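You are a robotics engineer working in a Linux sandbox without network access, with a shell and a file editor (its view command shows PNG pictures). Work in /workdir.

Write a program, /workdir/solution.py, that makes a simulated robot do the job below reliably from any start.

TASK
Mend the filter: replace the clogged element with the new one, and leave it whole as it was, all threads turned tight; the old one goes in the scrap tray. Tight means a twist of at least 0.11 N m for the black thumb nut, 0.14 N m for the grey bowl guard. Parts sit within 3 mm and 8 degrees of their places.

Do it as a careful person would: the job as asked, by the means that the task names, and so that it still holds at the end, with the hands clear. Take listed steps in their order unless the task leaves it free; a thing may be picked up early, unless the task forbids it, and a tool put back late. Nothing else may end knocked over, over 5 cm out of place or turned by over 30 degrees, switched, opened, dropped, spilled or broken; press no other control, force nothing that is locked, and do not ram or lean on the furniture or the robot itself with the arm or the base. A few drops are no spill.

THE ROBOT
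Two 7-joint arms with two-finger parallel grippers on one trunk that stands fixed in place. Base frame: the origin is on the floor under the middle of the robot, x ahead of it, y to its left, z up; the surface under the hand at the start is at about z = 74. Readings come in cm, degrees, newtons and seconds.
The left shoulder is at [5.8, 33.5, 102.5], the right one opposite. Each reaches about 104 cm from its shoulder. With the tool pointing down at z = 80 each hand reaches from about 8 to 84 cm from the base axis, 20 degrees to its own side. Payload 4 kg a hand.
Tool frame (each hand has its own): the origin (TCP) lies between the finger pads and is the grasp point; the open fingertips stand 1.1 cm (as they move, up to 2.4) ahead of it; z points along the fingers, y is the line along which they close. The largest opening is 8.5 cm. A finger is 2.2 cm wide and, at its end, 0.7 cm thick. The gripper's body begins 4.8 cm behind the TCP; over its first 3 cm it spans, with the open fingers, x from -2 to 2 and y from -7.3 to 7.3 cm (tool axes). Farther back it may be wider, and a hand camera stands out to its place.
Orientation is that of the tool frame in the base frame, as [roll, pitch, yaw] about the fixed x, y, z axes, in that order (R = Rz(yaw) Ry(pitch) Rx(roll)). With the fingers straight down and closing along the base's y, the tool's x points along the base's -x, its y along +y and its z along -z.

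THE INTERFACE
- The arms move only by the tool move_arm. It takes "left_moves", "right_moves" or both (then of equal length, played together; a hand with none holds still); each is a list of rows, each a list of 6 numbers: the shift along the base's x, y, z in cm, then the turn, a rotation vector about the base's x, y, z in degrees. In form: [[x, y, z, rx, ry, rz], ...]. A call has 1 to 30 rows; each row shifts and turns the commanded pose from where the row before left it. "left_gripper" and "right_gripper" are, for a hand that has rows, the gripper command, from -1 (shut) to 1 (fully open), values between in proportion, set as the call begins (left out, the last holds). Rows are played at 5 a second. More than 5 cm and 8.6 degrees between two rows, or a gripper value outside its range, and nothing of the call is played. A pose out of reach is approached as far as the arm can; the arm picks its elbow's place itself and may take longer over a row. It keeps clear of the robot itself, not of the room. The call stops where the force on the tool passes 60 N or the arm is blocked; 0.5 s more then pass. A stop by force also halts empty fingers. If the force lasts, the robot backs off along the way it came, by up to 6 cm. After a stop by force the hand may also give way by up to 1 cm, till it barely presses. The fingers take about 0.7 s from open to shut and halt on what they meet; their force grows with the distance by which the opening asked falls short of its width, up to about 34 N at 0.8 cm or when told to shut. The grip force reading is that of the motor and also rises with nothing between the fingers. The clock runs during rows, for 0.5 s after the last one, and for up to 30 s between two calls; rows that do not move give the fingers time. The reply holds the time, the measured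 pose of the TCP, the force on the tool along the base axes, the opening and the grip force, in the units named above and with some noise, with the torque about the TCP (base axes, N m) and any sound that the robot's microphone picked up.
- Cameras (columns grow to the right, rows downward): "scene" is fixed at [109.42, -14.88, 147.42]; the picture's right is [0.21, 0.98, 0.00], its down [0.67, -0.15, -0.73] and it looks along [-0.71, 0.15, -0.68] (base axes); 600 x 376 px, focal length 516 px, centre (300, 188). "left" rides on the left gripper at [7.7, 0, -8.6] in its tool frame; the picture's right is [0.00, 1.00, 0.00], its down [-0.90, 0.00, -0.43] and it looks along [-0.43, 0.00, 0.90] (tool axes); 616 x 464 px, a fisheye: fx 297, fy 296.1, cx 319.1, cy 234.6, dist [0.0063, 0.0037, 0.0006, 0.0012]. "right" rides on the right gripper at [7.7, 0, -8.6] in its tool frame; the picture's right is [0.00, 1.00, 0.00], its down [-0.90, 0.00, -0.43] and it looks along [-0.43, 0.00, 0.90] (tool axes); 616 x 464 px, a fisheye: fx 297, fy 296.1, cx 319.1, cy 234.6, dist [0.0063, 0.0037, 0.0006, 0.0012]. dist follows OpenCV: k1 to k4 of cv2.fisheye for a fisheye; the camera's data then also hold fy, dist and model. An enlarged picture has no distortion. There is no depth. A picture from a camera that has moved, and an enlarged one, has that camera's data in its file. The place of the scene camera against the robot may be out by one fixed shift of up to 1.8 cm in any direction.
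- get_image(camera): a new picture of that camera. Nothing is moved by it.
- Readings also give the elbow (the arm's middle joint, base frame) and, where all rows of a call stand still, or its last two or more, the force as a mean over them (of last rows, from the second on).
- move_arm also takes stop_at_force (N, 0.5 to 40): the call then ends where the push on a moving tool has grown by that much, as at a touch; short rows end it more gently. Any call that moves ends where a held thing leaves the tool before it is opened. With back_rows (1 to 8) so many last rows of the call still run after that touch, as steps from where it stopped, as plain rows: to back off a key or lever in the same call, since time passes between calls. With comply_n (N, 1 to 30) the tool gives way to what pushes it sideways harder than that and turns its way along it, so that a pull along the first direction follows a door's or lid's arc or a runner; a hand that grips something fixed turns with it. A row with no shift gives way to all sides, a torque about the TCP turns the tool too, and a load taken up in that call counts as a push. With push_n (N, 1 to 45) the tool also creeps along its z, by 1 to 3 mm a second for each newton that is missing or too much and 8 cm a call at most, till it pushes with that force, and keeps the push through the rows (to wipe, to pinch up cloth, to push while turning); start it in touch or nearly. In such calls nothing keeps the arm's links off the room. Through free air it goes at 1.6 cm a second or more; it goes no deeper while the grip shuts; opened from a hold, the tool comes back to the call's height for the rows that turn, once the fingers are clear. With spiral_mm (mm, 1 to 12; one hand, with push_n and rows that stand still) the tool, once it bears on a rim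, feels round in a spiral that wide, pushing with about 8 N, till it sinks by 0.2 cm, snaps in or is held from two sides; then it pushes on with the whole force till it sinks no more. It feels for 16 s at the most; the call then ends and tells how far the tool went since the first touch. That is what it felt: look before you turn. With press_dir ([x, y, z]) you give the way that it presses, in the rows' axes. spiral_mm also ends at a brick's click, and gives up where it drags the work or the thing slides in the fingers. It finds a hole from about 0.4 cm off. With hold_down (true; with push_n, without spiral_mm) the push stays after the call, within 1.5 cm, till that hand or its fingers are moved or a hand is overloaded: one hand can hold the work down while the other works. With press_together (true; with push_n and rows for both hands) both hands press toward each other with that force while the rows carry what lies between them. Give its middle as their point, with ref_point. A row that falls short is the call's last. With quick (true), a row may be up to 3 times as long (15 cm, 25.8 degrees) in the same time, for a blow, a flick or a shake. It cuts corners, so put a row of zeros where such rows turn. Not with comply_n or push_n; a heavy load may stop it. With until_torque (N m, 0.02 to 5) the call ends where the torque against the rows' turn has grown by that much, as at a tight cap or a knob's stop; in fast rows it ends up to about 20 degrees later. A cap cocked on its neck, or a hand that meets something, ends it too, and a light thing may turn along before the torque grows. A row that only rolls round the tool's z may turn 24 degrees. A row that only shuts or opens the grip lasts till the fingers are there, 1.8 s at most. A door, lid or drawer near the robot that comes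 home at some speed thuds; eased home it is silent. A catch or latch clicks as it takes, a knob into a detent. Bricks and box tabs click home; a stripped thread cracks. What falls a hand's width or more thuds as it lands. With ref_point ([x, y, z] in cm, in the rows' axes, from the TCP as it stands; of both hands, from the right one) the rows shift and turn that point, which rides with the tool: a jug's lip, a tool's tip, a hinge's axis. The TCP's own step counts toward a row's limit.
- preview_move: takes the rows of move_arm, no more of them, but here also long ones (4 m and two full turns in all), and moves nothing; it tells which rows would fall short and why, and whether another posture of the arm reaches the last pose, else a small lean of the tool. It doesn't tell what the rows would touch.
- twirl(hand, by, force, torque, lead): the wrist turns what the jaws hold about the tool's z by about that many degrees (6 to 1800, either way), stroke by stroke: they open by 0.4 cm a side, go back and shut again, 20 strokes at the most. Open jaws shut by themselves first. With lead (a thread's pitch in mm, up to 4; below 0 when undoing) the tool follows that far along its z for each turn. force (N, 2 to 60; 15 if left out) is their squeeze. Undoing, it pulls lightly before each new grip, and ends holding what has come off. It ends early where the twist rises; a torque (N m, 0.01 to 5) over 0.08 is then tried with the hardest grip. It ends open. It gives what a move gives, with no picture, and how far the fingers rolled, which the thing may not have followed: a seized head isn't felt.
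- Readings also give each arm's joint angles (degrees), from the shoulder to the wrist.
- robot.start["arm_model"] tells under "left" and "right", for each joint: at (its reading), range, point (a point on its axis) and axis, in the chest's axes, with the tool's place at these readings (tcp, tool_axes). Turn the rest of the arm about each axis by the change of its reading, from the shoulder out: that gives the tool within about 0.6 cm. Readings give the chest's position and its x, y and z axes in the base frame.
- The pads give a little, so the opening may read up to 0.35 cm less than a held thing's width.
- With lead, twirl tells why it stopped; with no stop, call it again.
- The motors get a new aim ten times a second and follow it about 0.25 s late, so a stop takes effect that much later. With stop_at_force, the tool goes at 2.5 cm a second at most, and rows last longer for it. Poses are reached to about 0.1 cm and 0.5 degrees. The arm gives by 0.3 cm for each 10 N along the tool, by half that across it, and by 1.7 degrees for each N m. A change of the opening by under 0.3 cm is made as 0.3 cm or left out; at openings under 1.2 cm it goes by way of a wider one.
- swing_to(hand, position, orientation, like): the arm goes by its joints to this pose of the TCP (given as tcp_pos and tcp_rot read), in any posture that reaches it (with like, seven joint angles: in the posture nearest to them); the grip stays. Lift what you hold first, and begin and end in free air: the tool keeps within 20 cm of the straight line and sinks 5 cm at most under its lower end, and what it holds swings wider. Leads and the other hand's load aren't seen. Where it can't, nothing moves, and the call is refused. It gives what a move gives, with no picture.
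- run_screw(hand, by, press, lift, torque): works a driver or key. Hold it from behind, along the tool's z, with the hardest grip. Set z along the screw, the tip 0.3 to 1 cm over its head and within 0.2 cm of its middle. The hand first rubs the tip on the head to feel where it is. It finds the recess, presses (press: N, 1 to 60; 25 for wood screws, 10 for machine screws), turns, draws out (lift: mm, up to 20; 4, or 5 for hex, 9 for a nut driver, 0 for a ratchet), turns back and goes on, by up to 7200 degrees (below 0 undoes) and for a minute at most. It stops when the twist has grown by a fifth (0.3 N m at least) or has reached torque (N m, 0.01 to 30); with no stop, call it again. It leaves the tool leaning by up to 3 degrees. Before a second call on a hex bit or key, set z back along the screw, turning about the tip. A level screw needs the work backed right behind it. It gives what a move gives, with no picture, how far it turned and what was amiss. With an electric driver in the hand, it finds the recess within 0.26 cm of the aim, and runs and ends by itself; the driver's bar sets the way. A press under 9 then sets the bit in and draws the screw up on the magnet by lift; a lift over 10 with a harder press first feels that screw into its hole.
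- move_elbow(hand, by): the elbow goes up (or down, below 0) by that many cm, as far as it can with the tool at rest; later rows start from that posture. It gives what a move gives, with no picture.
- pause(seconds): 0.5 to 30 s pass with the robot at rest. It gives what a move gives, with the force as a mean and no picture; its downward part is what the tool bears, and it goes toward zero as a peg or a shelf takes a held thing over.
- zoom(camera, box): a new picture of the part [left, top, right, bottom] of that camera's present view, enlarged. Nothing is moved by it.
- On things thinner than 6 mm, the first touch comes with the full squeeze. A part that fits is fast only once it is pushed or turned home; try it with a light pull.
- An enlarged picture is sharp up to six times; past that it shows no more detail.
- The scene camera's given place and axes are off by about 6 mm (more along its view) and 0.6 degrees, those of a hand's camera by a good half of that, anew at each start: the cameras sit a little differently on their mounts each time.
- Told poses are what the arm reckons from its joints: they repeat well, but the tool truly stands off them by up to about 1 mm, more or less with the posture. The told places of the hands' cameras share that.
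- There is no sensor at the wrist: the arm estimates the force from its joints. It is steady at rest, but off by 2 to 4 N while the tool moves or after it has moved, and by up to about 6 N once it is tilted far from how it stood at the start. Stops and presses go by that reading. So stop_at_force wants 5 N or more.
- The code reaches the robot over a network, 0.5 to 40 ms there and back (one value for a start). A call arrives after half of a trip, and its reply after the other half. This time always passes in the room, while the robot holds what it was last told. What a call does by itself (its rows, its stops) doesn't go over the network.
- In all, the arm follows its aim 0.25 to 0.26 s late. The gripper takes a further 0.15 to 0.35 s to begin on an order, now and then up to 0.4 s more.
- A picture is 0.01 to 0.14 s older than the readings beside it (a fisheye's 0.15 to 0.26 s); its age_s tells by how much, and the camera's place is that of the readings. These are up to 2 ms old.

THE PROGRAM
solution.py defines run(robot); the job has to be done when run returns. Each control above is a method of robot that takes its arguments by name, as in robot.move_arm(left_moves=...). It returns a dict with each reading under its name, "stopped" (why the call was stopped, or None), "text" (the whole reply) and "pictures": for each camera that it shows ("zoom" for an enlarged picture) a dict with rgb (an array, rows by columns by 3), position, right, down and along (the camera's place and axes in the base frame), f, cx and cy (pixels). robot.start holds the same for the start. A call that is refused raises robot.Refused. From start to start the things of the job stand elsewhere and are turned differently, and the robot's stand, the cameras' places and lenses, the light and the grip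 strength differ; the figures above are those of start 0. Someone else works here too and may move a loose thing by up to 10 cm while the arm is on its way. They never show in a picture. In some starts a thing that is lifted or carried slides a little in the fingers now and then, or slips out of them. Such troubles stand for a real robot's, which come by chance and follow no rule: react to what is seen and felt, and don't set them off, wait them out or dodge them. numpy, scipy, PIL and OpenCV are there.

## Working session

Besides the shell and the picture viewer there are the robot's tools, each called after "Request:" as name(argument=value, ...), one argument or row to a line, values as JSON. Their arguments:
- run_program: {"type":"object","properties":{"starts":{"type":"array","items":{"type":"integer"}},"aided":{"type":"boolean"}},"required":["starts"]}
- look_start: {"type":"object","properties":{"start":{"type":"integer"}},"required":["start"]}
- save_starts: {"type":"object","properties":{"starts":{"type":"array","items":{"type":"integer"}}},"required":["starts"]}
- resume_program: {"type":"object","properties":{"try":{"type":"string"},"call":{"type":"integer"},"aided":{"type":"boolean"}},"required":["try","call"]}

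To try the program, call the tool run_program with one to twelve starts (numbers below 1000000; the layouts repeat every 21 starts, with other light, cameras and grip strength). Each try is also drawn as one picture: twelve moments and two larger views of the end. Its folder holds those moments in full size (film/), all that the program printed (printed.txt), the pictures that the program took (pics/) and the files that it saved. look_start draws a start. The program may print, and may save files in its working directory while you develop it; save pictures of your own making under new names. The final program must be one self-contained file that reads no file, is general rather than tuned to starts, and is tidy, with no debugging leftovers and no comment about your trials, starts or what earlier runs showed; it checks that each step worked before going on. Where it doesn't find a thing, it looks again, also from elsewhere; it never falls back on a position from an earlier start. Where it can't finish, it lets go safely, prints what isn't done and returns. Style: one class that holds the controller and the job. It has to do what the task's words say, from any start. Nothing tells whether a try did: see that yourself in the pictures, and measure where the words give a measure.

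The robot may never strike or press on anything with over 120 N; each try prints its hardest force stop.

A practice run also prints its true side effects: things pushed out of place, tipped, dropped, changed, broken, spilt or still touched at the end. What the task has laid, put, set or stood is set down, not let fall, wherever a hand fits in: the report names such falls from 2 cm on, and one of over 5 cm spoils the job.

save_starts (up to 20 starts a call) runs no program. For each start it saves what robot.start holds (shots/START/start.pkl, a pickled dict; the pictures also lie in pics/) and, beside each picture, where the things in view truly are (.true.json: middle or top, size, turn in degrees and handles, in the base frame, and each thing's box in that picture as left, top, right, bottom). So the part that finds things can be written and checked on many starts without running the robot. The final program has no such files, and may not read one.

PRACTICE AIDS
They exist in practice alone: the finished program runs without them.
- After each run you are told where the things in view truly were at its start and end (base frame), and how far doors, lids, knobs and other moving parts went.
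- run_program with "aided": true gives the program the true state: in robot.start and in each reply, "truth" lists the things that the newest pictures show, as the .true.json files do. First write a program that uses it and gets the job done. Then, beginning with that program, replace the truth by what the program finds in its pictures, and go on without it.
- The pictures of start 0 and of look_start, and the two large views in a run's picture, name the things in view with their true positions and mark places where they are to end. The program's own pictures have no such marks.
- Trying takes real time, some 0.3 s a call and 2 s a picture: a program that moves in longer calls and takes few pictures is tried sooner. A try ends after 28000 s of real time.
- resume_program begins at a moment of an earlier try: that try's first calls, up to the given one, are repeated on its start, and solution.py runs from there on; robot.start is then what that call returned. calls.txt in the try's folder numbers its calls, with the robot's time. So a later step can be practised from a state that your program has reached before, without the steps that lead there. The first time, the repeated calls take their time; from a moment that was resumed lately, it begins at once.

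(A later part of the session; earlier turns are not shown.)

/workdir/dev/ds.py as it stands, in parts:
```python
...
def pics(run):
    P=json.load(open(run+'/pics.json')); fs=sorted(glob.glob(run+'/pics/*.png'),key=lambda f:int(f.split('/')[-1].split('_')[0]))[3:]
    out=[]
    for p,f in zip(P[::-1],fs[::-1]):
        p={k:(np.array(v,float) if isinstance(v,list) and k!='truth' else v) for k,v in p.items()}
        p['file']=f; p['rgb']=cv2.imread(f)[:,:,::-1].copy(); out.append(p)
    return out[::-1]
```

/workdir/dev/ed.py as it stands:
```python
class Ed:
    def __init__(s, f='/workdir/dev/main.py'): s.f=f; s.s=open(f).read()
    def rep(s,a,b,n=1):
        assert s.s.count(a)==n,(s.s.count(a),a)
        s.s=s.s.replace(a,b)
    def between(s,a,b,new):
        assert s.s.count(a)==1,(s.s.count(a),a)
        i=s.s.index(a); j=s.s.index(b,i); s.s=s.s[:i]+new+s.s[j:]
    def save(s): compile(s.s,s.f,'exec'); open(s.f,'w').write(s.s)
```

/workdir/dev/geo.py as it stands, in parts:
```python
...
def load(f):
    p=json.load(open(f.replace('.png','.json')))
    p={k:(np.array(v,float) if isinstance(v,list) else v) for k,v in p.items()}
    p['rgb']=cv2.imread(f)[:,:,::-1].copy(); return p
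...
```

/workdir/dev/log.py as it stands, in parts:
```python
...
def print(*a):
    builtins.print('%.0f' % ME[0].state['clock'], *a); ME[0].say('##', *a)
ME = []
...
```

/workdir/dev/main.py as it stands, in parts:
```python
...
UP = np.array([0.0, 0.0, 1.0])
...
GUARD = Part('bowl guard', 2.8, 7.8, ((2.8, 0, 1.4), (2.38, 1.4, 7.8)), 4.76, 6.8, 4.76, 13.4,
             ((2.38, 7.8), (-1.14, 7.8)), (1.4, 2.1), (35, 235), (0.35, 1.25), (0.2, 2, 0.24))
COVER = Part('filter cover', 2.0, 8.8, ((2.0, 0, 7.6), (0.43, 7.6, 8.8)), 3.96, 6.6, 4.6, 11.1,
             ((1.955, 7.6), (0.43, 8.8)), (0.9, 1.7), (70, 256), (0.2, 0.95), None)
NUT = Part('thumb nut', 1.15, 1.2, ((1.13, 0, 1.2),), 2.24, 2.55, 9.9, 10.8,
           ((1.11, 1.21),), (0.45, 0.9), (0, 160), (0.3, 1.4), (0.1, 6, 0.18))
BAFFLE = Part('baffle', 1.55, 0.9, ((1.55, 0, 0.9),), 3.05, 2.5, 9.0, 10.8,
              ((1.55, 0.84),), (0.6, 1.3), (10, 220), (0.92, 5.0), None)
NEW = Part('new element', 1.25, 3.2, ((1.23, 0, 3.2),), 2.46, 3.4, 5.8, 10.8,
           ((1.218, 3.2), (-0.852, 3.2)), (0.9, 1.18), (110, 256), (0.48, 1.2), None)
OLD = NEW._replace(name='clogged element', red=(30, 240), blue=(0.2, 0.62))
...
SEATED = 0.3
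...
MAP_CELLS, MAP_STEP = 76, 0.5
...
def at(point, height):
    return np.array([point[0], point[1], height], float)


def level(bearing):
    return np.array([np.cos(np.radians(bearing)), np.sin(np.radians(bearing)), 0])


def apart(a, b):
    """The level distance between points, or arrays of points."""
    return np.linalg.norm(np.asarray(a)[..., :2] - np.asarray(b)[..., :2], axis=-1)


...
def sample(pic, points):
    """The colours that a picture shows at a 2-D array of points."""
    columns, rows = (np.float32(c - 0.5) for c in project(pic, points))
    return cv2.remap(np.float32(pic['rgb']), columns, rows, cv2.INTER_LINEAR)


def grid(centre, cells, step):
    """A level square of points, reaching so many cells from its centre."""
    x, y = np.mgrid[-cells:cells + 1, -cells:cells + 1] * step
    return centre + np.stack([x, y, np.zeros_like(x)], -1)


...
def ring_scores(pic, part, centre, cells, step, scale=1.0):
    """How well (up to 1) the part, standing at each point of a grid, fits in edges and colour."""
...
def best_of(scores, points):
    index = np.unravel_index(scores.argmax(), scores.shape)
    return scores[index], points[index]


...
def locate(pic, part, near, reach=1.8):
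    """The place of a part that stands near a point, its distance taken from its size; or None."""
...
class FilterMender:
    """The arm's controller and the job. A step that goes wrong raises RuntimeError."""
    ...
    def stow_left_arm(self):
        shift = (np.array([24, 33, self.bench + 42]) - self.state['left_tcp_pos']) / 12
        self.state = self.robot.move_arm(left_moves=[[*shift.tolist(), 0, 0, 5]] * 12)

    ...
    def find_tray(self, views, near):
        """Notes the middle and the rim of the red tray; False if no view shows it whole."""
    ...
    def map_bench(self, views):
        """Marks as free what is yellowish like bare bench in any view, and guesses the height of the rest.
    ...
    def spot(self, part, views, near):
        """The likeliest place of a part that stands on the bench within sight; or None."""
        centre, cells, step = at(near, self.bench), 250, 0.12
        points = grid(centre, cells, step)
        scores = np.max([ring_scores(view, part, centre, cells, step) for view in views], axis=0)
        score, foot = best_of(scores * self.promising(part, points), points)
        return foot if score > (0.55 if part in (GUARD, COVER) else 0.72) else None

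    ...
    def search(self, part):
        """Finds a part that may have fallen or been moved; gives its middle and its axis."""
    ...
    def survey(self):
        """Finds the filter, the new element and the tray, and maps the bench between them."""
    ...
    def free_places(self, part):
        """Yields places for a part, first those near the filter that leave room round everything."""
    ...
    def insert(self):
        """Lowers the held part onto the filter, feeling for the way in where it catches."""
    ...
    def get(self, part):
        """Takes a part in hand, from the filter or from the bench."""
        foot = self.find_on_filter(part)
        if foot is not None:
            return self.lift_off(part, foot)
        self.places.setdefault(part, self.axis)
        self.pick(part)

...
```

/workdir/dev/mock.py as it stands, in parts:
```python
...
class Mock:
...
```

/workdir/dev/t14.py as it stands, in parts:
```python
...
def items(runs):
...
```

View /workdir/pics/m.png

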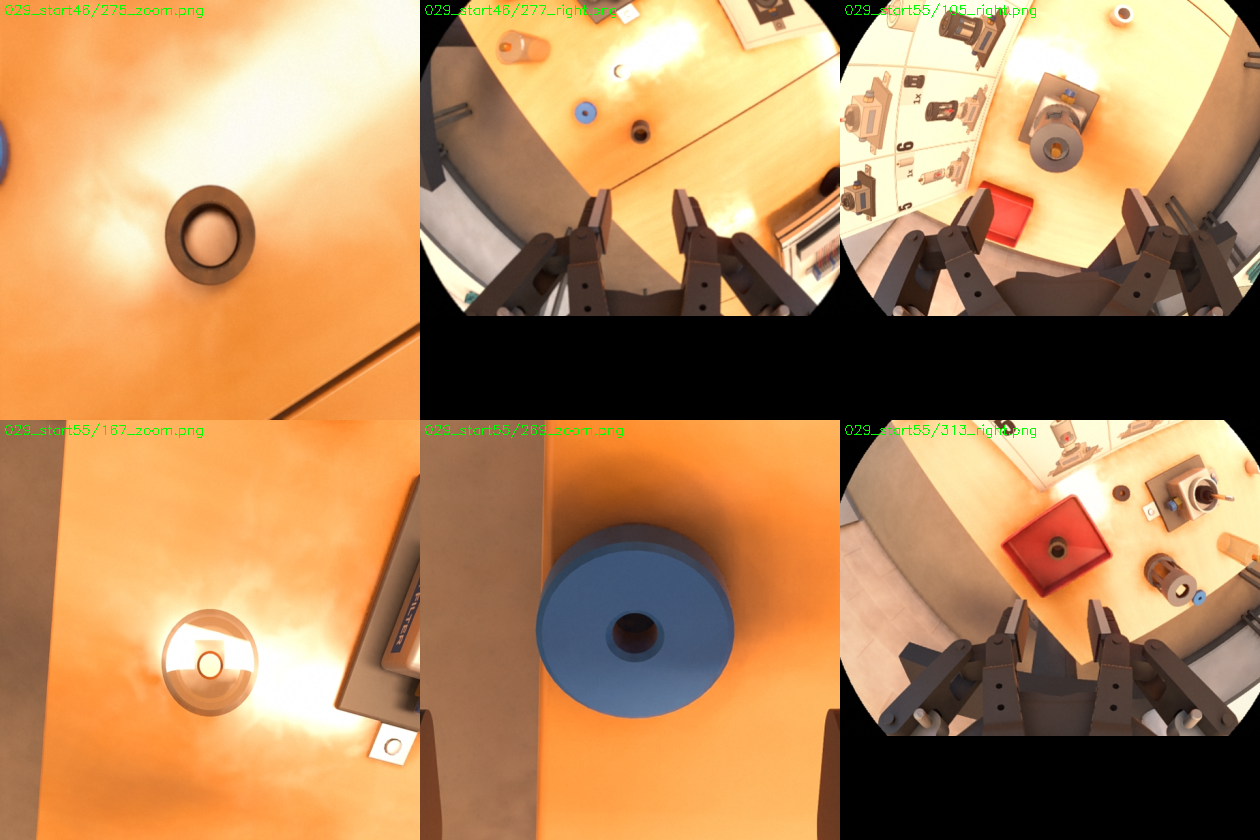

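```bash
cd /workdir && cat dev/mock.py; cat > dev/t17.py <<'E'
from mock import *
P=pics('/workdir/runs/029_start46')
for t in (371.7,376.4):
    p=min(P,key=lambda p:abs(p['clock']-t)); near=np.array([68.2,-20.7,74.04]); part=OLD
    g=grid(near+3.2*UP,25,0.1); d=apart(g,near); col=sample(p,g)[(d>part.face[0])&(d<part.face[1])].mean(0)
    print(col,col[2]/col[0], locate(p,part,near), locate(p,part._replace(blue=(0,9),red=(0,256)),near))
    for s in (0.92,0.96,1,1.04,1.08): print(s,best_of(ring_scores(p,part,near,22,0.08,s),grid(near,22,0.08)))
P=pics('/workdir/runs/029_start55')
for p in P[:5]:
    near=np.array([65.8,-7.8,78.76]); part=GUARD
    sc,foot=best_of(ring_scores(p,part._replace(blue=(0,9),red=(0,256)),near,10,0.12),grid(near,10,0.12))
    g=grid(foot+7.8*UP,25,0.1); d=apart(g,foot); col=sample(p,g)[(d>part.face[0])&(d<part.face[1])].mean(0)
    print(sc,foot,col)
E
cd dev; python3 t17.py; cd ..; grep -e ' sink' runs/029_start55/dev.txt | head -8 | cut -c1-80
cat > dev/x6.py <<'E'
class X(Dev):
    def run(self):
        self.stow_left_arm()
        self.survey()
        print(self.axis, self.places[NEW], self.tray)
def run(robot):
    ME.append(X(robot)); ME[0].run()
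E
sed -e 's/(1.4, 2.1), (35, 235)/(1.4, 2.1), (35, 256)/' -i dev/main.py; cat dev/main.py dev/log.py dev/x6.py > solution.py
```

```text
import sys,time,pickle,glob,re; sys.path.insert(0,'/workdir/dev')
from main import *; from ds import pics
np.set_printoptions(precision=2,suppress=True,linewidth=200)
class Mock:
    class Refused(Exception): pass
    def __init__(s): s.start=pickle.load(open('/workdir/shots/7/start.pkl','rb')); s.s=dict(s.start); s.s['stopped']=None
    def move_arm(s,right_moves=None,**k):
        p=np.array(s.s['right_tcp_pos']); R=Rotation.from_euler('xyz',s.s['right_tcp_rot'],degrees=True)
        for r in right_moves or []: p=p+r[:3]; R=Rotation.from_rotvec(r[3:],degrees=True)*R
        s.s=dict(s.s,right_tcp_pos=p.tolist(),right_tcp_rot=R.as_euler('xyz',degrees=True).tolist()); return s.s
def setup(run):
    P=pics(run); txt=open(run+'/dev.txt').read()
    num=lambda t:np.array([float(v) for v in re.findall(r'-?\d+\.\d*',t)])
    m=FilterMender(Mock()); m.axis=num(re.search(r'calibrate.*?array\((.*?)\)',txt)[1]); m.bench=m.axis[2]
    V=[p for p in P if p['clock']<28 and p.get('model')=='fisheye']
    m.places[NEW]=m.spot(NEW,V,m.axis); m.find_tray(V,m.axis); m.map_bench(V); return m,P
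if __name__=='__main__':
  for run in sorted(glob.glob('runs/019_*')):
    m,P=setup(run); m.fitted=[]
    for p in (GUARD,COVER,NUT,BAFFLE): m.places[p]=next(m.free_places(p))
    m.close_on=lambda p:None; out=[]
    def sd(place,yaw,tilt): out.append('%s %d/%d'%(place[:2],yaw-m.heading(place),tilt)); m.places[m.held]=place; m.held=None
    m.set_down=sd; m.play0=m.play
    m.play=lambda rows,**k:(setattr(m,'state',dict(m.state)),m.robot.s.update(right_grip_width=9),m.play0(rows,**k))[2]
    print(run,m.axis,[m.places[p][:2] for p in m.places]); t=time.time()
    for p in (GUARD,NUT):
      for b in (0,90,180,270):
        old=m.places[p]
        try: m.turn_over(p,old+p.radius*UP,level(b))
        except RuntimeError as e: out.append(str(e)); m.held=None
        m.places[p]=old
    print('   ',out,'%.0fs'%(time.time()-t))
[141.24  87.42  51.79] 0.36666146 [ 68.08 -20.58  73.1 ] [ 68.08 -20.58  73.1 ]
0.92 (np.float32(0.7891771), array([ 68.04, -20.7 ,  74.04]))
0.96 (np.float32(0.8426199), array([ 68.12, -20.7 ,  74.04]))
1 (np.float32(0.87767315), array([ 68.12, -20.62,  74.04]))
1.04 (np.float32(0.87422836), array([ 68.12, -20.62,  74.04]))
1.08 (np.float32(0.803443), array([ 68.12, -20.62,  74.04]))
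[147.02  91.05  54.25] 0.36899802 [ 68.24 -20.58  73.07] [ 68.24 -20.58  73.07]
0.92 (np.float32(0.7764456), array([ 68.12, -20.78,  74.04]))
0.96 (np.float32(0.84278107), array([ 68.2 , -20.7 ,  74.04]))
1 (np.float32(0.8885318), array([ 68.2 , -20.7 ,  74.04]))
1.04 (np.float32(0.87553346), array([ 68.2 , -20.7 ,  74.04]))
1.08 (np.float32(0.80216956), array([ 68.2 , -20.7 ,  74.04]))
0.70523137 [65.68 -7.8  78.76] [239.92 200.87 170.72]
0.73899966 [65.68 -7.68 78.76] [233.19 188.98 157.87]
0.14136824 [66.64 -6.6  78.76] [128.24  88.5   75.91]
0.60496056 [65.56 -7.92 78.76] [249.56 214.85 185.47]
0.7107092 [65.56 -7.68 78.76] [253.87 222.   190.21]
 179.8 sink [52.79 -7.84 74.07] 148.56 0 3 -> -0.05 [  2  55 -49  85  45  61  86
 219.1 sink [ 60.79 -19.84  74.07] 148.89 0 3 -> 0.01 [-10  58 -50  77  46  64 1
 345.0 sink [62.29  2.16 74.07] 137.2 0 3 -> 0.04 [ 16  72 -50  49  49  74  83] 
 363.0 sink [ 49.29 -18.84  74.07] 138.55 0 3 -> 0.0 [-12  54 -50 102  54  50  7
 415.8 sink [53.17  9.03 74.47] 11.86 0 3 -> 0.0 [ 29  62 -28  60  27  63 -45] 
 444.1 sink [65.79 -7.84 79.87] 9.8 7 0.9 -> 0.01 [ 11  54 -27  65  28  59 -31] 
 497.2 sink [65.79 -7.84 83.07] 95.66 0 0.9 -> 0.0 [  7  63 -46  50  41  79  53]
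 711.5 sink [65.79 -7.84 78.67] 28.9 0 0.9 -> -0.04 [25 56  6 51 -5 72  9] 
```

Request:
run_program(
  starts=[55,61,62,63,64,65,66,67,68,69,70,71],
  aided=true,
)

```text
start 55: the program ran to its end; ended at 28 s after 23 calls; force stops 0; side effects: none; picture: runs/030_start55/film.png
truly, at the start (base frame, cm): new element middle [76.4, -21.2, 75.6], turned 169.0 degrees; blue baffle middle [65.8, -7.8, 83.4], turned -45.0 degrees; clear filter cover middle [65.8, -7.8, 83.0], turned -45.0 degrees; grey bowl guard middle [65.8, -7.8, 82.7], turned -45.0 degrees; clogged element middle [65.8, -7.8, 81.4], turned -45.0 degrees; scrap tray top [53.0, 9.2, 74.4], turned -45.0 degrees; scrap tray middle [53.0, 9.2, 75.4], turned -45.0 degrees
truly, at the end (base frame, cm): new element middle [76.4, -21.2, 75.6], turned 169.0 degrees; blue baffle middle [65.8, -7.8, 83.4], turned -45.0 degrees; clear filter cover middle [65.8, -7.8, 83.0], turned -45.0 degrees; black thumb nut middle [65.8, -7.8, 84.5], turned -45.0 degrees; grey bowl guard middle [65.8, -7.8, 82.7], turned -45.0 degrees; clogged element middle [65.8, -7.8, 81.4], turned -45.0 degrees; scrap tray top [53.0, 9.2, 74.4], turned -45.0 degrees; leaflet middle [81.4, 4.2, 87.3], turned -46.0 degrees; scrap tray middle [53.0, 9.2, 75.4], turned -45.0 degrees
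28 [65.78 -7.84 74.04] [ 76.22 -20.92  74.04] [52.78  8.91 74.04]

start 61: the program ran to its end; ended at 28 s after 23 calls; force stops 0; side effects: none; picture: runs/030_start61/film.png
truly, at the start (base frame, cm): new element middle [49.0, 4.6, 75.6], turned -49.0 degrees; clear filter cover middle [57.0, -4.0, 83.0], turned 0.0 degrees; grey bowl guard middle [57.0, -4.0, 82.7], turned 0.0 degrees; clogged element middle [57.0, -4.0, 81.4], turned 0.0 degrees; scrap tray top [36.0, -1.0, 74.4], turned 0.0 degrees; leaflet middle [52.6, 20.4, 87.3], turned 3.0 degrees; scrap tray middle [36.0, -1.0, 75.4], turned 0.0 degrees; black transformer middle [54.7, 50.1, 85.6], turned 90.0 degrees
truly, at the end (base frame, cm): new element middle [49.0, 4.6, 75.6], turned -49.0 degrees; clear filter cover middle [57.0, -4.0, 83.0], turned 0.0 degrees; black thumb nut middle [57.0, -4.0, 84.5], turned 0.0 degrees; grey bowl guard middle [57.0, -4.0, 82.7], turned 0.0 degrees; clogged element middle [57.0, -4.0, 81.4], turned 0.0 degrees; scrap tray top [36.0, -1.0, 74.4], turned 0.0 degrees; leaflet middle [52.6, 20.4, 87.3], turned 3.0 degrees; scrap tray middle [36.0, -1.0, 75.4], turned 0.0 degrees
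28 [57.03 -3.98 74.02] [49.35  4.3  74.02] [36.28 -0.98 74.02]

start 62: the program ran to its end; ended at 28 s after 23 calls; force stops 0; side effects: none; picture: runs/030_start62/film.png
truly, at the start (base frame, cm): new element middle [70.9, -20.3, 75.6], turned -177.0 degrees; clear filter cover middle [62.2, -4.2, 83.0], turned -45.0 degrees; grey bowl guard middle [62.2, -4.2, 82.7], turned -45.0 degrees; clogged element middle [62.2, -4.2, 81.4], turned -45.0 degrees; scrap tray top [49.5, 12.7, 74.4], turned -45.0 degrees; scrap tray middle [49.5, 12.7, 75.4], turned -45.0 degrees; leaflet middle [73.8, 14.9, 87.3], turned -50.0 degrees
truly, at the end (base frame, cm): new element middle [70.9, -20.3, 75.6], turned -177.0 degrees; clear filter cover middle [62.2, -4.2, 83.0], turned -45.0 degrees; black thumb nut middle [62.2, -4.2, 84.5], turned -45.0 degrees; grey bowl guard middle [62.2, -4.2, 82.7], turned -45.0 degrees; clogged element middle [62.2, -4.2, 81.4], turned -45.0 degrees; scrap tray top [49.5, 12.7, 74.4], turned -45.0 degrees; leaflet middle [73.8, 14.9, 87.3], turned -50.0 degrees; scrap tray middle [49.5, 12.7, 75.4], turned -45.0 degrees
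28 [62.24 -4.23 74.05] [ 70.52 -20.43  74.05] [49.74 12.77 74.05]

start 63: the program ran to its end; ended at 29 s after 23 calls; force stops 0; side effects: none; picture: runs/030_start63/film.png
truly, at the start (base frame, cm): new element middle [56.9, -4.9, 75.6], turned 168.0 degrees; blue baffle middle [57.0, 6.0, 83.4], turned 0.0 degrees; clear filter cover middle [57.0, 6.0, 83.0], turned 0.0 degrees; grey bowl guard middle [57.0, 6.0, 82.7], turned 0.0 degrees; clogged element middle [57.0, 6.0, 81.4], turned 0.0 degrees; scrap tray top [36.0, 9.0, 74.4], turned 0.0 degrees; leaflet middle [57.7, 28.1, 87.3], turned 3.0 degrees; black transformer middle [54.7, 60.1, 85.6], turned 90.0 degrees; scrap tray middle [36.0, 9.0, 75.4], turned 0.0 degrees
truly, at the end (base frame, cm): new element middle [56.9, -4.9, 75.6], turned 168.0 degrees; blue baffle middle [57.0, 6.0, 83.4], turned 0.0 degrees; clear filter cover middle [57.0, 6.0, 83.0], turned 0.0 degrees; black thumb nut middle [57.0, 6.0, 84.5], turned 0.0 degrees; grey bowl guard middle [57.0, 6.0, 82.7], turned 0.0 degrees; clogged element middle [57.0, 6.0, 81.4], turned 0.0 degrees; scrap tray top [36.0, 9.0, 74.4], turned 0.0 degrees; leaflet middle [57.7, 28.1, 87.3], turned 3.0 degrees; scrap tray middle [36.0, 9.0, 75.4], turned 0.0 degrees
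29 [56.99  6.04 74.  ] [56.63 -4.64 74.  ] [35.74  8.79 74.  ]

start 64: the program ran to its end; ended at 28 s after 23 calls; force stops 0; side effects: none; picture: runs/030_start64/film.png
truly, at the start (base frame, cm): new element middle [76.7, -11.7, 75.6], turned 25.0 degrees; clear filter cover middle [62.2, -4.3, 83.0], turned -45.0 degrees; grey bowl guard middle [62.2, -4.3, 82.7], turned -45.0 degrees; clogged element middle [62.2, -4.3, 81.4], turned -45.0 degrees; scrap tray top [49.5, 12.7, 74.4], turned -45.0 degrees; scrap tray middle [49.5, 12.7, 75.4], turned -45.0 degrees; leaflet middle [75.0, 14.5, 87.3], turned -42.0 degrees
truly, at the end (base frame, cm): new element middle [76.7, -11.7, 75.6], turned 25.0 degrees; clear filter cover middle [62.2, -4.3, 83.0], turned -45.0 degrees; black thumb nut middle [62.2, -4.3, 84.5], turned -45.0 degrees; grey bowl guard middle [62.2, -4.3, 82.7], turned -45.0 degrees; clogged element middle [62.2, -4.3, 81.4], turned -45.0 degrees; scrap tray top [49.5, 12.7, 74.4], turned -45.0 degrees; leaflet middle [75.0, 14.5, 87.3], turned -42.0 degrees; scrap tray middle [49.5, 12.7, 75.4], turned -45.0 degrees
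28 [62.19 -4.28 73.99] [ 76.71 -12.2   73.99] [48.57 12.35 73.99]

start 65: the program ran to its end; ended at 27 s after 23 calls; force stops 0; side effects: none; picture: runs/030_start65/film.png
truly, at the start (base frame, cm): new element middle [56.9, 3.4, 75.6], turned 85.0 degrees; clear filter cover middle [57.0, -4.0, 83.0], turned 0.0 degrees; grey bowl guard middle [57.0, -4.0, 82.7], turned 0.0 degrees; clogged element middle [57.0, -4.0, 81.4], turned 0.0 degrees; scrap tray top [36.0, -1.0, 74.4], turned 0.0 degrees; leaflet middle [50.5, 19.6, 87.3], turned 3.0 degrees; scrap tray middle [36.0, -1.0, 75.4], turned 0.0 degrees; black transformer middle [54.7, 50.1, 85.6], turned 90.0 degrees
truly, at the end (base frame, cm): new element middle [56.9, 3.4, 75.6], turned 85.0 degrees; clear filter cover middle [57.0, -4.0, 83.0], turned 0.0 degrees; black thumb nut middle [57.0, -4.0, 84.5], turned 0.0 degrees; grey bowl guard middle [57.0, -4.0, 82.7], turned 0.0 degrees; clogged element middle [57.0, -4.0, 81.4], turned 0.0 degrees; scrap tray top [36.0, -1.0, 74.4], turned 0.0 degrees; leaflet middle [50.5, 19.6, 87.3], turned 3.0 degrees; scrap tray middle [36.0, -1.0, 75.4], turned 0.0 degrees
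27 [57.   -4.03 74.01] [56.64  3.41 74.01] [36.   -1.03 74.01]

start 66: the program ran to its end; ended at 29 s after 23 calls; force stops 0; side effects: none; picture: runs/030_start66/film.png
truly, at the start (base frame, cm): new element middle [57.4, -10.5, 75.6], turned -70.0 degrees; blue baffle middle [62.2, 2.8, 83.4], turned -45.0 degrees; clear filter cover middle [62.2, 2.8, 83.0], turned -45.0 degrees; grey bowl guard middle [62.2, 2.8, 82.7], turned -45.0 degrees; clogged element middle [62.2, 2.8, 81.4], turned -45.0 degrees; scrap tray top [49.5, 19.8, 74.4], turned -45.0 degrees; scrap tray middle [49.5, 19.8, 75.4], turned -45.0 degrees
truly, at the end (base frame, cm): new element middle [57.4, -10.5, 75.6], turned -70.0 degrees; blue baffle middle [62.2, 2.8, 83.4], turned -45.0 degrees; clear filter cover middle [62.2, 2.8, 83.0], turned -45.0 degrees; black thumb nut middle [62.2, 2.8, 84.5], turned -45.0 degrees; grey bowl guard middle [62.2, 2.8, 82.7], turned -45.0 degrees; clogged element middle [62.2, 2.8, 81.4], turned -45.0 degrees; scrap tray top [49.5, 19.8, 74.4], turned -45.0 degrees; leaflet middle [79.8, 17.6, 87.3], turned -39.0 degrees; scrap tray middle [49.5, 19.8, 75.4], turned -45.0 degrees
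29 [62.23  2.82 74.02] [ 57.19 -10.74  74.02] [49.35 19.7  74.02]

start 67: the program ran to its end; ended at 28 s after 23 calls; force stops 0; side effects: none; picture: runs/030_start67/film.png
truly, at the start (base frame, cm): new element middle [64.2, -13.3, 75.6], turned -10.0 degrees; clear filter cover middle [58.7, -0.7, 83.0], turned -45.0 degrees; grey bowl guard middle [58.7, -0.7, 82.7], turned -45.0 degrees; clogged element middle [58.7, -0.7, 81.4], turned -45.0 degrees; scrap tray top [46.0, 16.3, 74.4], turned -45.0 degrees; scrap tray middle [46.0, 16.3, 75.4], turned -45.0 degrees; leaflet middle [72.9, 16.1, 87.3], turned -47.0 degrees
truly, at the end (base frame, cm): new element middle [64.2, -13.3, 75.6], turned -10.0 degrees; clear filter cover middle [58.7, -0.7, 83.0], turned -45.0 degrees; black thumb nut middle [58.7, -0.7, 84.5], turned -45.0 degrees; grey bowl guard middle [58.7, -0.7, 82.7], turned -45.0 degrees; clogged element middle [58.7, -0.7, 81.4], turned -45.0 degrees; scrap tray top [46.0, 16.3, 74.4], turned -45.0 degrees; leaflet middle [72.9, 16.1, 87.3], turned -47.0 degrees; scrap tray middle [46.0, 16.3, 75.4], turned -45.0 degrees
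28 [58.64 -0.75 74.05] [ 64.16 -13.59  74.05] [45.76 15.88 74.05]

start 68: the program ran to its end; ended at 29 s after 23 calls; force stops 0; side effects: none; picture: runs/030_start68/film.png
truly, at the start (base frame, cm): new element middle [65.5, -23.0, 75.6], turned -77.0 degrees; clear filter cover middle [65.8, -7.8, 83.0], turned -45.0 degrees; grey bowl guard middle [65.8, -7.8, 82.7], turned -45.0 degrees; clogged element middle [65.8, -7.8, 81.4], turned -45.0 degrees; scrap tray top [53.0, 9.2, 74.4], turned -45.0 degrees; scrap tray middle [53.0, 9.2, 75.4], turned -45.0 degrees
truly, at the end (base frame, cm): new element middle [65.5, -23.0, 75.6], turned -77.0 degrees; clear filter cover middle [65.8, -7.8, 83.0], turned -45.0 degrees; black thumb nut middle [65.8, -7.8, 84.5], turned -45.0 degrees; grey bowl guard middle [65.8, -7.8, 82.7], turned -45.0 degrees; clogged element middle [65.8, -7.8, 81.4], turned -45.0 degrees; scrap tray top [53.0, 9.2, 74.4], turned -45.0 degrees; leaflet middle [82.1, 9.6, 87.3], turned -42.0 degrees; scrap tray middle [53.0, 9.2, 75.4], turned -45.0 degrees
29 [65.76 -7.84 74.02] [ 65.28 -22.84  74.02] [53.13  8.78 74.02]

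start 69: the program ran to its end; ended at 36 s after 24 calls; force stops 0; side effects: none; picture: runs/030_start69/film.png
truly, at the start (base frame, cm): new element middle [75.6, -6.5, 75.6], turned 138.0 degrees; clear filter cover middle [62.2, -4.2, 83.0], turned -45.0 degrees; grey bowl guard middle [62.2, -4.2, 82.7], turned -45.0 degrees; clogged element middle [62.2, -4.2, 81.4], turned -45.0 degrees; scrap tray top [60.0, -17.3, 74.4], turned 63.0 degrees; scrap tray middle [60.0, -17.3, 75.4], turned 63.0 degrees; leaflet middle [79.8, 8.9, 87.3], turned -45.0 degrees
truly, at the end (base frame, cm): new element middle [75.6, -6.5, 75.6], turned 138.0 degrees; clear filter cover middle [62.2, -4.2, 83.0], turned -45.0 degrees; black thumb nut middle [62.2, -4.2, 84.5], turned -45.0 degrees; grey bowl guard middle [62.2, -4.2, 82.7], turned -45.0 degrees; clogged element middle [62.2, -4.2, 81.4], turned -45.0 degrees; scrap tray top [60.0, -17.3, 74.4], turned 63.0 degrees; scrap tray middle [60.0, -17.3, 75.4], turned 63.0 degrees; leaflet middle [79.8, 8.9, 87.3], turned -45.0 degrees
36 [62.31 -4.31 74.06] [76.47 -6.11 74.06] [ 60.86 -16.96  74.06]

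start 70: the program ran to its end; ended at 28 s after 23 calls; force stops 0; side effects: none; picture: runs/030_start70/film.png
truly, at the start (base frame, cm): new element middle [84.7, -9.5, 75.6], turned 119.0 degrees; clear filter cover middle [65.8, -0.7, 83.0], turned -45.0 degrees; grey bowl guard middle [65.8, -0.7, 82.7], turned -45.0 degrees; clogged element middle [65.8, -0.7, 81.4], turned -45.0 degrees; scrap tray top [53.0, 16.3, 74.4], turned -45.0 degrees; scrap tray middle [53.0, 16.3, 75.4], turned -45.0 degrees
truly, at the end (base frame, cm): new element middle [84.7, -9.5, 75.6], turned 119.0 degrees; clear filter cover middle [65.8, -0.7, 83.0], turned -45.0 degrees; black thumb nut middle [65.8, -0.7, 84.5], turned -45.0 degrees; grey bowl guard middle [65.8, -0.7, 82.7], turned -45.0 degrees; clogged element middle [65.8, -0.7, 81.4], turned -45.0 degrees; scrap tray top [53.0, 16.3, 74.4], turned -45.0 degrees; leaflet middle [82.2, 13.5, 87.3], turned -46.0 degrees; scrap tray middle [53.0, 16.3, 75.4], turned -45.0 degrees
28 [65.81 -0.77 74.02] [84.53 -9.65 74.02] [53.31 16.23 74.02]

start 71: the program ran to its end; ended at 29 s after 23 calls; force stops 0; side effects: none; picture: runs/030_start71/film.png
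truly, at the start (base frame, cm): new element middle [76.0, -9.7, 75.6], turned -39.0 degrees; clear filter cover middle [65.8, -7.8, 83.0], turned -45.0 degrees; black thumb nut middle [65.8, -7.8, 84.5], turned -45.0 degrees; grey bowl guard middle [65.8, -7.8, 82.7], turned -45.0 degrees; clogged element middle [65.8, -7.8, 81.4], turned -45.0 degrees; scrap tray top [53.0, 9.2, 74.4], turned -45.0 degrees; scrap tray middle [53.0, 9.2, 75.4], turned -45.0 degrees
truly, at the end (base frame, cm): new element middle [76.0, -9.7, 75.6], turned -39.0 degrees; clear filter cover middle [65.8, -7.8, 83.0], turned -45.0 degrees; black thumb nut middle [65.8, -7.8, 84.5], turned -45.0 degrees; grey bowl guard middle [65.8, -7.8, 82.7], turned -45.0 degrees; clogged element middle [65.8, -7.8, 81.4], turned -45.0 degrees; scrap tray top [53.0, 9.2, 74.4], turned -45.0 degrees; leaflet middle [80.6, 12.4, 87.3], turned -44.0 degrees; scrap tray middle [53.0, 9.2, 75.4], turned -45.0 degrees
29 [65.79 -7.79 74.04] [75.63 -9.83 74.04] [53.17  8.33 74.04]
```

```bash
cd /workdir && cat > dev/t18.py <<'E'
from mock import *
import cv2
def setup2(run):
    P=pics(run); txt=open(run+'/dev.txt').read()
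    num=lambda t:np.array([float(v) for v in re.findall(r'-?\d+\.\d*',t)])
    m=FilterMender(Mock()); l=[x for x in txt.split('\n') if ' calibrate ->' in x][0]; m.axis=num(re.search(r'array\((.*?)\)',l)[1]); m.bench=m.axis[2]
    t=float(l.split()[0]); V=[p for p in P if t-27<p['clock']<t and p.get('model')=='fisheye']
    m.places[NEW]=m.spot(NEW,V,m.axis); m.find_tray(V,m.axis); m.map_bench(V); return m,V
if __name__=='__main__':
  tiles=[]
  for run in sorted(sum([glob.glob('/workdir/runs/'+a) for a in sys.argv[1:]],[])):
    m,V=setup2(run); m.fitted=[]
    plan=np.median([sample(v,m.cells) for v in V],axis=0).astype(np.uint8)
    plan=cv2.resize(plan,None,fx=2,fy=2); 
    for c in cv2.findContours(cv2.resize(np.uint8(m.room>0),None,fx=2,fy=2,interpolation=0),cv2.RETR_LIST,cv2.CHAIN_APPROX_NONE)[0]: cv2.drawContours(plan,[c],-1,(0,0,255),1)
    for p in (GUARD,COVER,NUT,BAFFLE):
        m.places[p]=q=next(m.free_places(p)); i=((q-m.axis)[:2]/MAP_STEP+MAP_CELLS)*2
        cv2.circle(plan,(int(i[1]),int(i[0])),int(p.radius*4),(0,160,0),2)
    cv2.putText(plan,run[-11:],(2,12),0,0.45,(255,0,255)); tiles.append(plan)
  while len(tiles)%4: tiles.append(tiles[0]*0)
  cv2.imwrite('/workdir/pics/m.png',np.vstack([np.hstack(tiles[i:i+4]) for i in range(0,len(tiles),4)])[:,:,::-1])
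E
cd dev; python3 t18.py '030_*'
```

```text
(no output)
```

View /workdir/pics/m.png

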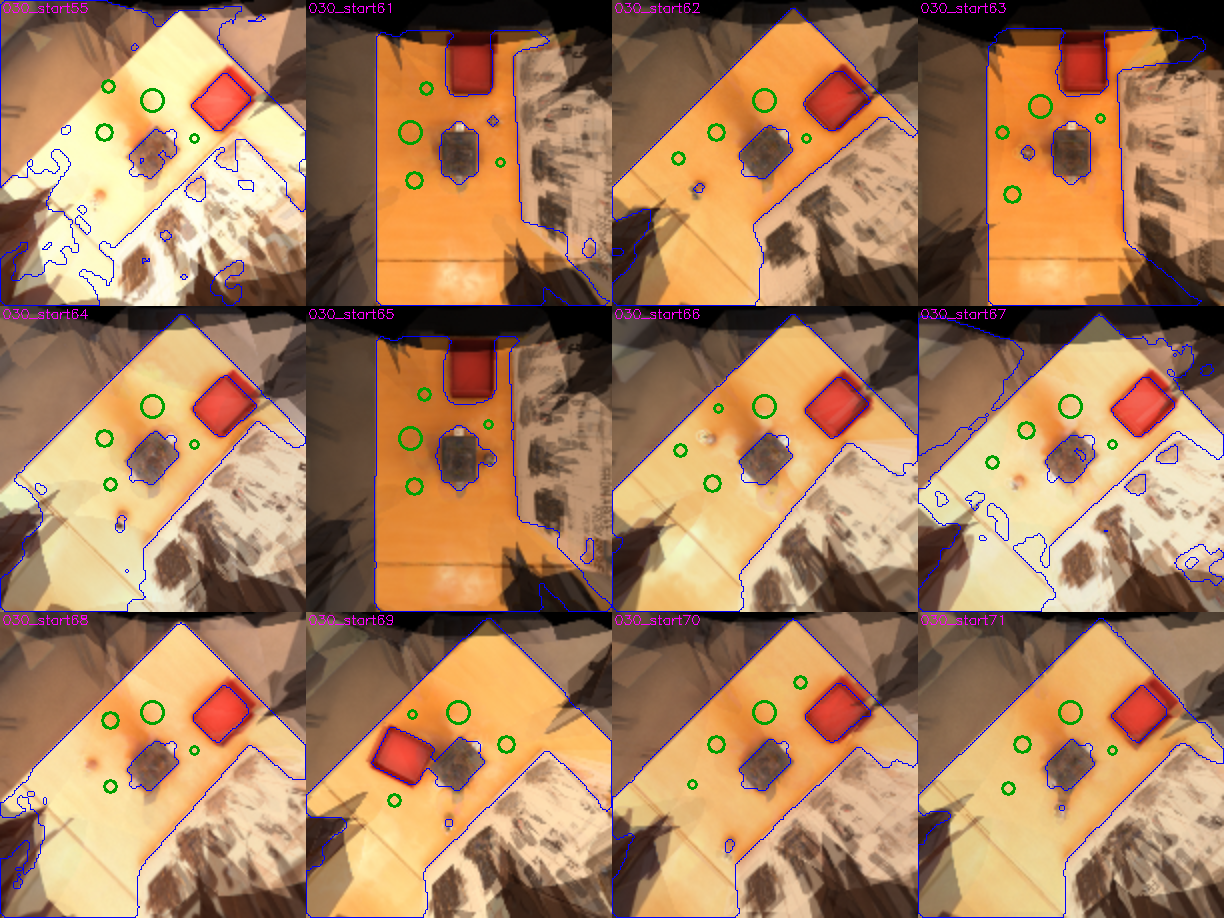

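```bash
cd /workdir/dev && cat > t19.py <<'E'
from t18 import *
import os
D={}
for run in sorted(glob.glob('/workdir/runs/02[2-9]_*')+glob.glob('/workdir/runs/03*')):
    s=int(run.split('start')[1])
    try:
        txt=open(run+'/dev.txt').read(); P=json.load(open(run+'/pics.json')) if False else None
        l=[x for x in txt.split('\n') if ' calibrate ->' in x][0]
    except Exception: continue
    D[s]=run
import json,cv2
out={}
for s,run in D.items():
    txt=open(run+'/dev.txt').read(); l=[x for x in txt.split('\n') if ' calibrate ->' in x][0]; t=float(l.split()[0])
    axis=np.array([float(v) for v in re.findall(r'-?\d+\.\d*',re.search(r'array\((.*?)\)',l)[1])])
    P=json.load(open(run+'/pics.json')); fs=sorted(glob.glob(run+'/pics/*.png'),key=lambda f:int(f.split('/')[-1].split('_')[0]))[3:]
    V=[]
    for p,f in zip(P[::-1],fs[::-1]):
        if t-27<p['clock']<t and p.get('model')=='fisheye':
            p={k:(np.array(v,float) if isinstance(v,list) and k!='truth' else v) for k,v in p.items()}; p['rgb']=cv2.imread(f)[:,:,::-1].copy(); V.append(p)
    out[s]=(axis,V[::-1])
pickle.dump(out,open('surveys.pkl','wb')); print(len(out),sorted(out))
E
python3 t19.py; cat > t20.py <<'E'
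from mock import *
S=pickle.load(open('surveys.pkl','rb'))
rows=[]
for s,(axis,V) in sorted(S.items()):
    if not V: continue
    cells=grid(axis,MAP_CELLS,MAP_STEP); r=apart(cells,axis)
    yaw=0 if min(abs(axis[0]-57),abs(axis[0]-62)+abs(axis[1]-1)*2)<0.2 else -45
    u=(cells-axis)@level(yaw); v=(cells-axis)@level(yaw+90)
    floor=(v<-22.5)&(r<30); bench=(v>-19.5)&(v<-7)&(abs(u)<20)
    plans=np.array([sample(w,cells) for w in V])
    def norm(sh): return np.array([p/(np.percentile(p[r<20],80)+1) for p in sh])
    O=norm(plans[...,1]-plans[...,2]); G=norm(plans[...,1]); R=norm(plans[...,0])
    o=[]
    for name,f in (('old',O),('g.6',O*(G>0.6)),('g.7',O*(G>0.7)),('g.8',O*(G>0.8))):
        fr=ndimage.median_filter(f.max(0),5)>0.8
        o.append((fr[floor].mean(),1-fr[bench].mean()))
    Gm=ndimage.median_filter((G*(O>0.74)).max(0),5)
    rows.append((s,np.percentile(plans[-1][...,1][r<20],80),o,np.percentile(Gm[floor],[50,99]),np.percentile(Gm[bench],[2,10])))
for s,g,o,a,b in sorted(rows,key=lambda x:-x[1])[:22]+sorted(rows,key=lambda x:-x[1])[-5:]: print(s,int(g),' '.join('%.2f/%.2f'%x for x in o),a,b)
E
python3 t20.py
```

```text
60 [21, 22, 23, 24, 25, 26, 27, 28, 29, 30, 31, 32, 33, 34, 35, 36, 37, 38, 39, 40, 41, 42, 43, 44, 45, 46, 47, 48, 49, 50, 51, 52, 53, 54, 55, 56, 57, 58, 59, 60, 61, 62, 63, 64, 65, 66, 67, 68, 69, 70, 71, 100, 101, 102, 103, 104, 105, 106, 108, 110]
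38 242 0.00/0.20 0.00/0.21 0.00/0.23 0.00/0.26 [0. 0.] [0. 0.]
55 240 1.00/0.03 1.00/0.03 0.03/0.03 0.00/0.03 [0.67 0.71] [0.98 0.99]
100 239 0.00/0.00 0.00/0.01 0.00/0.01 0.00/0.01 [0. 0.] [0.89 0.93]
26 230 0.00/0.01 0.00/0.01 0.00/0.01 0.00/0.01 [0. 0.] [0.87 0.92]
106 227 0.03/0.00 0.03/0.00 0.00/0.00 0.00/0.00 [0.   0.68] [0.97 0.98]
67 224 0.59/0.00 0.56/0.00 0.00/0.01 0.00/0.06 [0.63 0.65] [0.78 0.9 ]
68 223 0.00/0.00 0.00/0.00 0.00/0.00 0.00/0.01 [0. 0.] [0.9  0.95]
48 222 0.00/0.19 0.00/0.20 0.00/0.22 0.00/0.26 [0. 0.] [0. 0.]
53 219 0.00/0.00 0.00/0.00 0.00/0.00 0.00/0.00 [0. 0.] [0.92 0.94]
49 215 0.89/0.00 0.77/0.00 0.00/0.00 0.00/0.00 [0.64 0.67] [0.97 0.98]
64 212 0.00/0.00 0.00/0.00 0.00/0.00 0.00/0.00 [0. 0.] [0.93 0.94]
47 212 0.00/0.00 0.00/0.00 0.00/0.00 0.00/0.01 [0. 0.] [0.9  0.94]
57 209 0.47/0.00 0.46/0.00 0.00/0.00 0.00/0.03 [0.63 0.67] [0.83 0.95]
60 208 0.00/0.00 0.00/0.00 0.00/0.00 0.00/0.00 [0. 0.] [0.88 0.91]
56 207 0.00/0.00 0.00/0.00 0.00/0.00 0.00/0.00 [0. 0.] [0.91 0.95]
33 207 0.00/0.00 0.00/0.01 0.00/0.02 0.00/0.06 [0. 0.] [0.75 0.88]
70 205 0.00/0.00 0.00/0.00 0.00/0.00 0.00/0.00 [0. 0.] [0.94 0.96]
28 204 0.00/0.00 0.00/0.00 0.00/0.00 0.00/0.00 [0. 0.] [0.93 0.96]
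104 203 0.00/0.00 0.00/0.00 0.00/0.00 0.00/0.00 [0. 0.] [0.92 0.93]
58 203 0.00/0.00 0.00/0.00 0.00/0.01 0.00/0.01 [0. 0.] [0.88 0.93]
71 202 0.00/0.00 0.00/0.00 0.00/0.00 0.00/0.00 [0. 0.] [0.92 0.93]
102 202 0.00/0.00 0.00/0.00 0.00/0.00 0.00/0.04 [0. 0.] [0.81 0.9 ]
52 154 0.00/0.00 0.00/0.00 0.00/0.00 0.00/0.00 [0. 0.] [0.85 0.87]
103 150 0.00/0.00 0.00/0.00 0.00/0.00 0.00/0.00 [0. 0.] [0.87 0.89]
42 148 0.00/0.02 0.00/0.02 0.00/0.02 0.00/0.03 [0. 0.] [0.76 0.84]
105 133 0.00/0.01 0.00/0.01 0.00/0.01 0.00/0.03 [0. 0.] [0.75 0.84]
65 128 0.00/0.00 0.00/0.00 0.00/0.00 0.00/0.00 [0. 0.] [0.86 0.87]
```

```bash
cd /workdir && python3 - <<'E'
import sys; sys.path.insert(0,'dev')
from ed import Ed
e=Ed()
e.rep('''        self.room = ndimage.distance_transform_edt(free & (ndimage.median_filter(orange, 5) > 0.8)) * MAP_STEP
''','''        surely = ndimage.median_filter(np.minimum(orange, pale), 5) > 0.8
        self.room = ndimage.distance_transform_edt(free & surely) * MAP_STEP
''')
e.rep('''        """Moves a measured place to the height at which the part stands, if it is close to that."""
        if abs(foot[2] - height) > SEATED:''','''        """Moves a measured place to the height at which the part stands, unless it is clearly higher."""
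        if foot[2] > height + SEATED:''')
e.rep('''        if foot is not None and -0.8 < foot[2] - self.bench < 1.8:
            standing = ring_scores(pic, part, foot, 2, 0.06).max()
''','''        if foot is not None and -1.4 < foot[2] - self.bench < 1.8:
            standing = ring_scores(pic, part, foot, 2, 0.06).max()
''')
e.rep("            return foot + part.height / 2 * UP, UP","            return at(foot, max(foot[2], self.bench) + part.height / 2), UP")
e.save()
E
cd dev; cat > t21.py <<'E'
from mock import *
import cv2
S=pickle.load(open('surveys.pkl','rb')); tiles=[]
for s,(axis,V) in sorted(S.items()):
    if not V: continue
    m=FilterMender(Mock()); m.axis=axis; m.bench=axis[2]
    m.places[NEW]=m.spot(NEW,V,m.axis); ok=m.find_tray(V,m.axis)
    if m.places[NEW] is None or not ok: print(s,'missing',m.places[NEW],ok); continue
    m.map_bench(V); m.fitted=[]
    yaw=0 if min(abs(axis[0]-57),abs(axis[0]-62)+abs(axis[1]-1)*2)<0.2 else -45
    plan=cv2.resize(np.median([sample(v,m.cells) for v in V],axis=0).astype(np.uint8),None,fx=2,fy=2)
    for c in cv2.findContours(cv2.resize(np.uint8(m.room>0),None,fx=2,fy=2,interpolation=0),cv2.RETR_LIST,cv2.CHAIN_APPROX_NONE)[0]: cv2.drawContours(plan,[c],-1,(0,0,255),1)
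    o=[]
    for p in (GUARD,COVER,NUT,BAFFLE):
        m.places[p]=q=next(m.free_places(p)); i=((q-m.axis)[:2]/MAP_STEP+MAP_CELLS)*2
        cv2.circle(plan,(int(i[1]),int(i[0])),int(p.radius*4),(0,160,0),2); o.append('%3.0f,%3.0f'%((q-axis)@level(yaw),(q-axis)@level(yaw+90)))
    print(s,' | '.join(o),end='      ' if len(o) and s%2 else '\n')
    cv2.putText(plan,str(s),(2,12),0,0.45,(255,0,255))
    if s in (55,67,49,57,38,48,33,42,105,65,102,106): tiles.append(plan)
cv2.imwrite('/workdir/pics/m.png',np.vstack([np.hstack(tiles[i:i+4]) for i in range(0,len(tiles),4)])[:,:,::-1])
E
python3 t21.py
```

```text
21 -11, -7 |  11,-14 |  -9,  6 |  -5,-16      22  -9, -9 |   5,-12 |  -9,  6 |  13, -4
23  -5,-12 |   7,-11 | -10,  5 | -16, -8      24  -9, -9 |  15, -5 |  -1,-17 | -21, -9
25  -9, -9 |   3,-13 |  -9,  6 |  14,-12      26  -9, -9 |   0,-16 | -10,  5 |  11, -4
27  -9, -9 | -12,  5 |  17, -4 | -19, -4      28  -9, -9 |   5,-12 |  16, -9 | -21,-10
29  -9, -9 |   5,-12 | -10,  5 |  15, -7      30 -10,-10 | -21,-12 | -10,  5 |   0,-16
31  -5,-12 |   7,-11 |  -8,  7 | -16, -8      32  -9, -9 |   3,-13 | -10,  5 |  14,-10
33   9, -9 | -14,-10 |  21, -9 |  18,-17      34  -9, -9 |   5,-12 | -10,  5 |  17,-10
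35  -9, -9 |   5,-12 |  16, -8 | -21, -9      36  -9, -9 |   5,-12 |  15, -7 |  16,-15
37  -9, -9 |   1,-13 |  11, -4 | -10,  5      38  -9, -9 | -13,  2 |  17, -7 | -21, -7
39  -9, -9 |   5,-12 | -10,  6 |  16,-10      40  -5,-12 |  11, -7 |   3, 10 | -16, -8
41  -9, -9 |   5,-12 | -10,  5 |  16,-14      42 -11, -8 |  11,-14 | -10,  5 | -22,-11
43  -9, -9 |   5,-12 | -10,  6 |  12, -3      44  -5,-12 |   7,-11 |  -8,  8 | -16, -8
45  -9, -9 |  12, -4 |  13,-16 | -21, -9      46  -9, -9 |   3,-13 | -10,  6 |  14,-12
47  -9, -9 |  -0,-16 | -10,  5 |  12, -4      48  -9, -9 | -12,  5 |  16, -4 | -19, -4
49  -9, -9 |   5,-12 |  16, -9 | -21, -9      50  -9, -9 |   5,-12 | -10,  5 |  15, -7
51 -11, -7 |  -4,-16 | -10,  5 |   8,-15      52  -5,-12 |  11, -7 |  -7,  8 | -16, -7
53  -9, -9 |   5,-12 | -10,  4 |  16, -8      54   9, -9 | -14, -9 |  21, -9 |  18,-17
55  -9, -9 |   5,-12 | -10,  5 | -21, -9      56  -9, -9 |   5,-12 |  16, -9 | -21, -9
57  -9, -9 |   5,-12 |  15, -7 |  16,-15      58  -9, -9 |   2,-13 | -10,  5 |  11, -4
59 -10,-10 | -13,  2 |  17, -7 | -21, -7      60  -9, -9 |   5,-12 | -10,  6 |  16,-10
61  -5,-12 |   7,-11 |   2, 10 | -16, -8      62  -9, -9 |   5,-12 | -10,  6 |  16,-14
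63 -12, -8 |  11,-14 | -10,  6 |  -5,-17      64  -9, -9 |   5,-12 | -10,  5 |  12, -3
65  -5,-12 |   7,-11 |  -8,  7 | -16, -9      66  -9, -9 |  14, -5 |  -1,-17 |  13,-16
67  -9, -9 |   3,-13 | -10,  5 |  14,-13      68  -9, -9 |  -0,-15 |  11, -4 |  18, -9
69 -12, -5 |  -5,-14 | -11,  6 |  18, -5      70  -9, -9 |   5,-12 |  16, -9 | -21, -9
71  -9, -9 |   5,-12 | -10,  5 |  15, -7      100  -9, -9 |   2,-13 | -10,  5 |  11, -4
101  -9, -9 | -13,  2 |  17, -7 | -21, -7      102  -5,-12 |   9, -9 |  -9,  6 | -16, -8
103  -5,-12 |  11, -7 |   2, 10 | -16, -7      104  -9, -9 |   5,-12 | -10,  5 |  17,-13
105 -11, -8 |  11,-15 | -10,  6 | -22,-10      106  -9, -9 |   5,-12 | -10,  5 |  12, -2
108  -9, -9 |  14, -5 |  13,-16 | -21, -9
110  -9, -9 |  -0,-16 | -10,  5 |  12, -4
```

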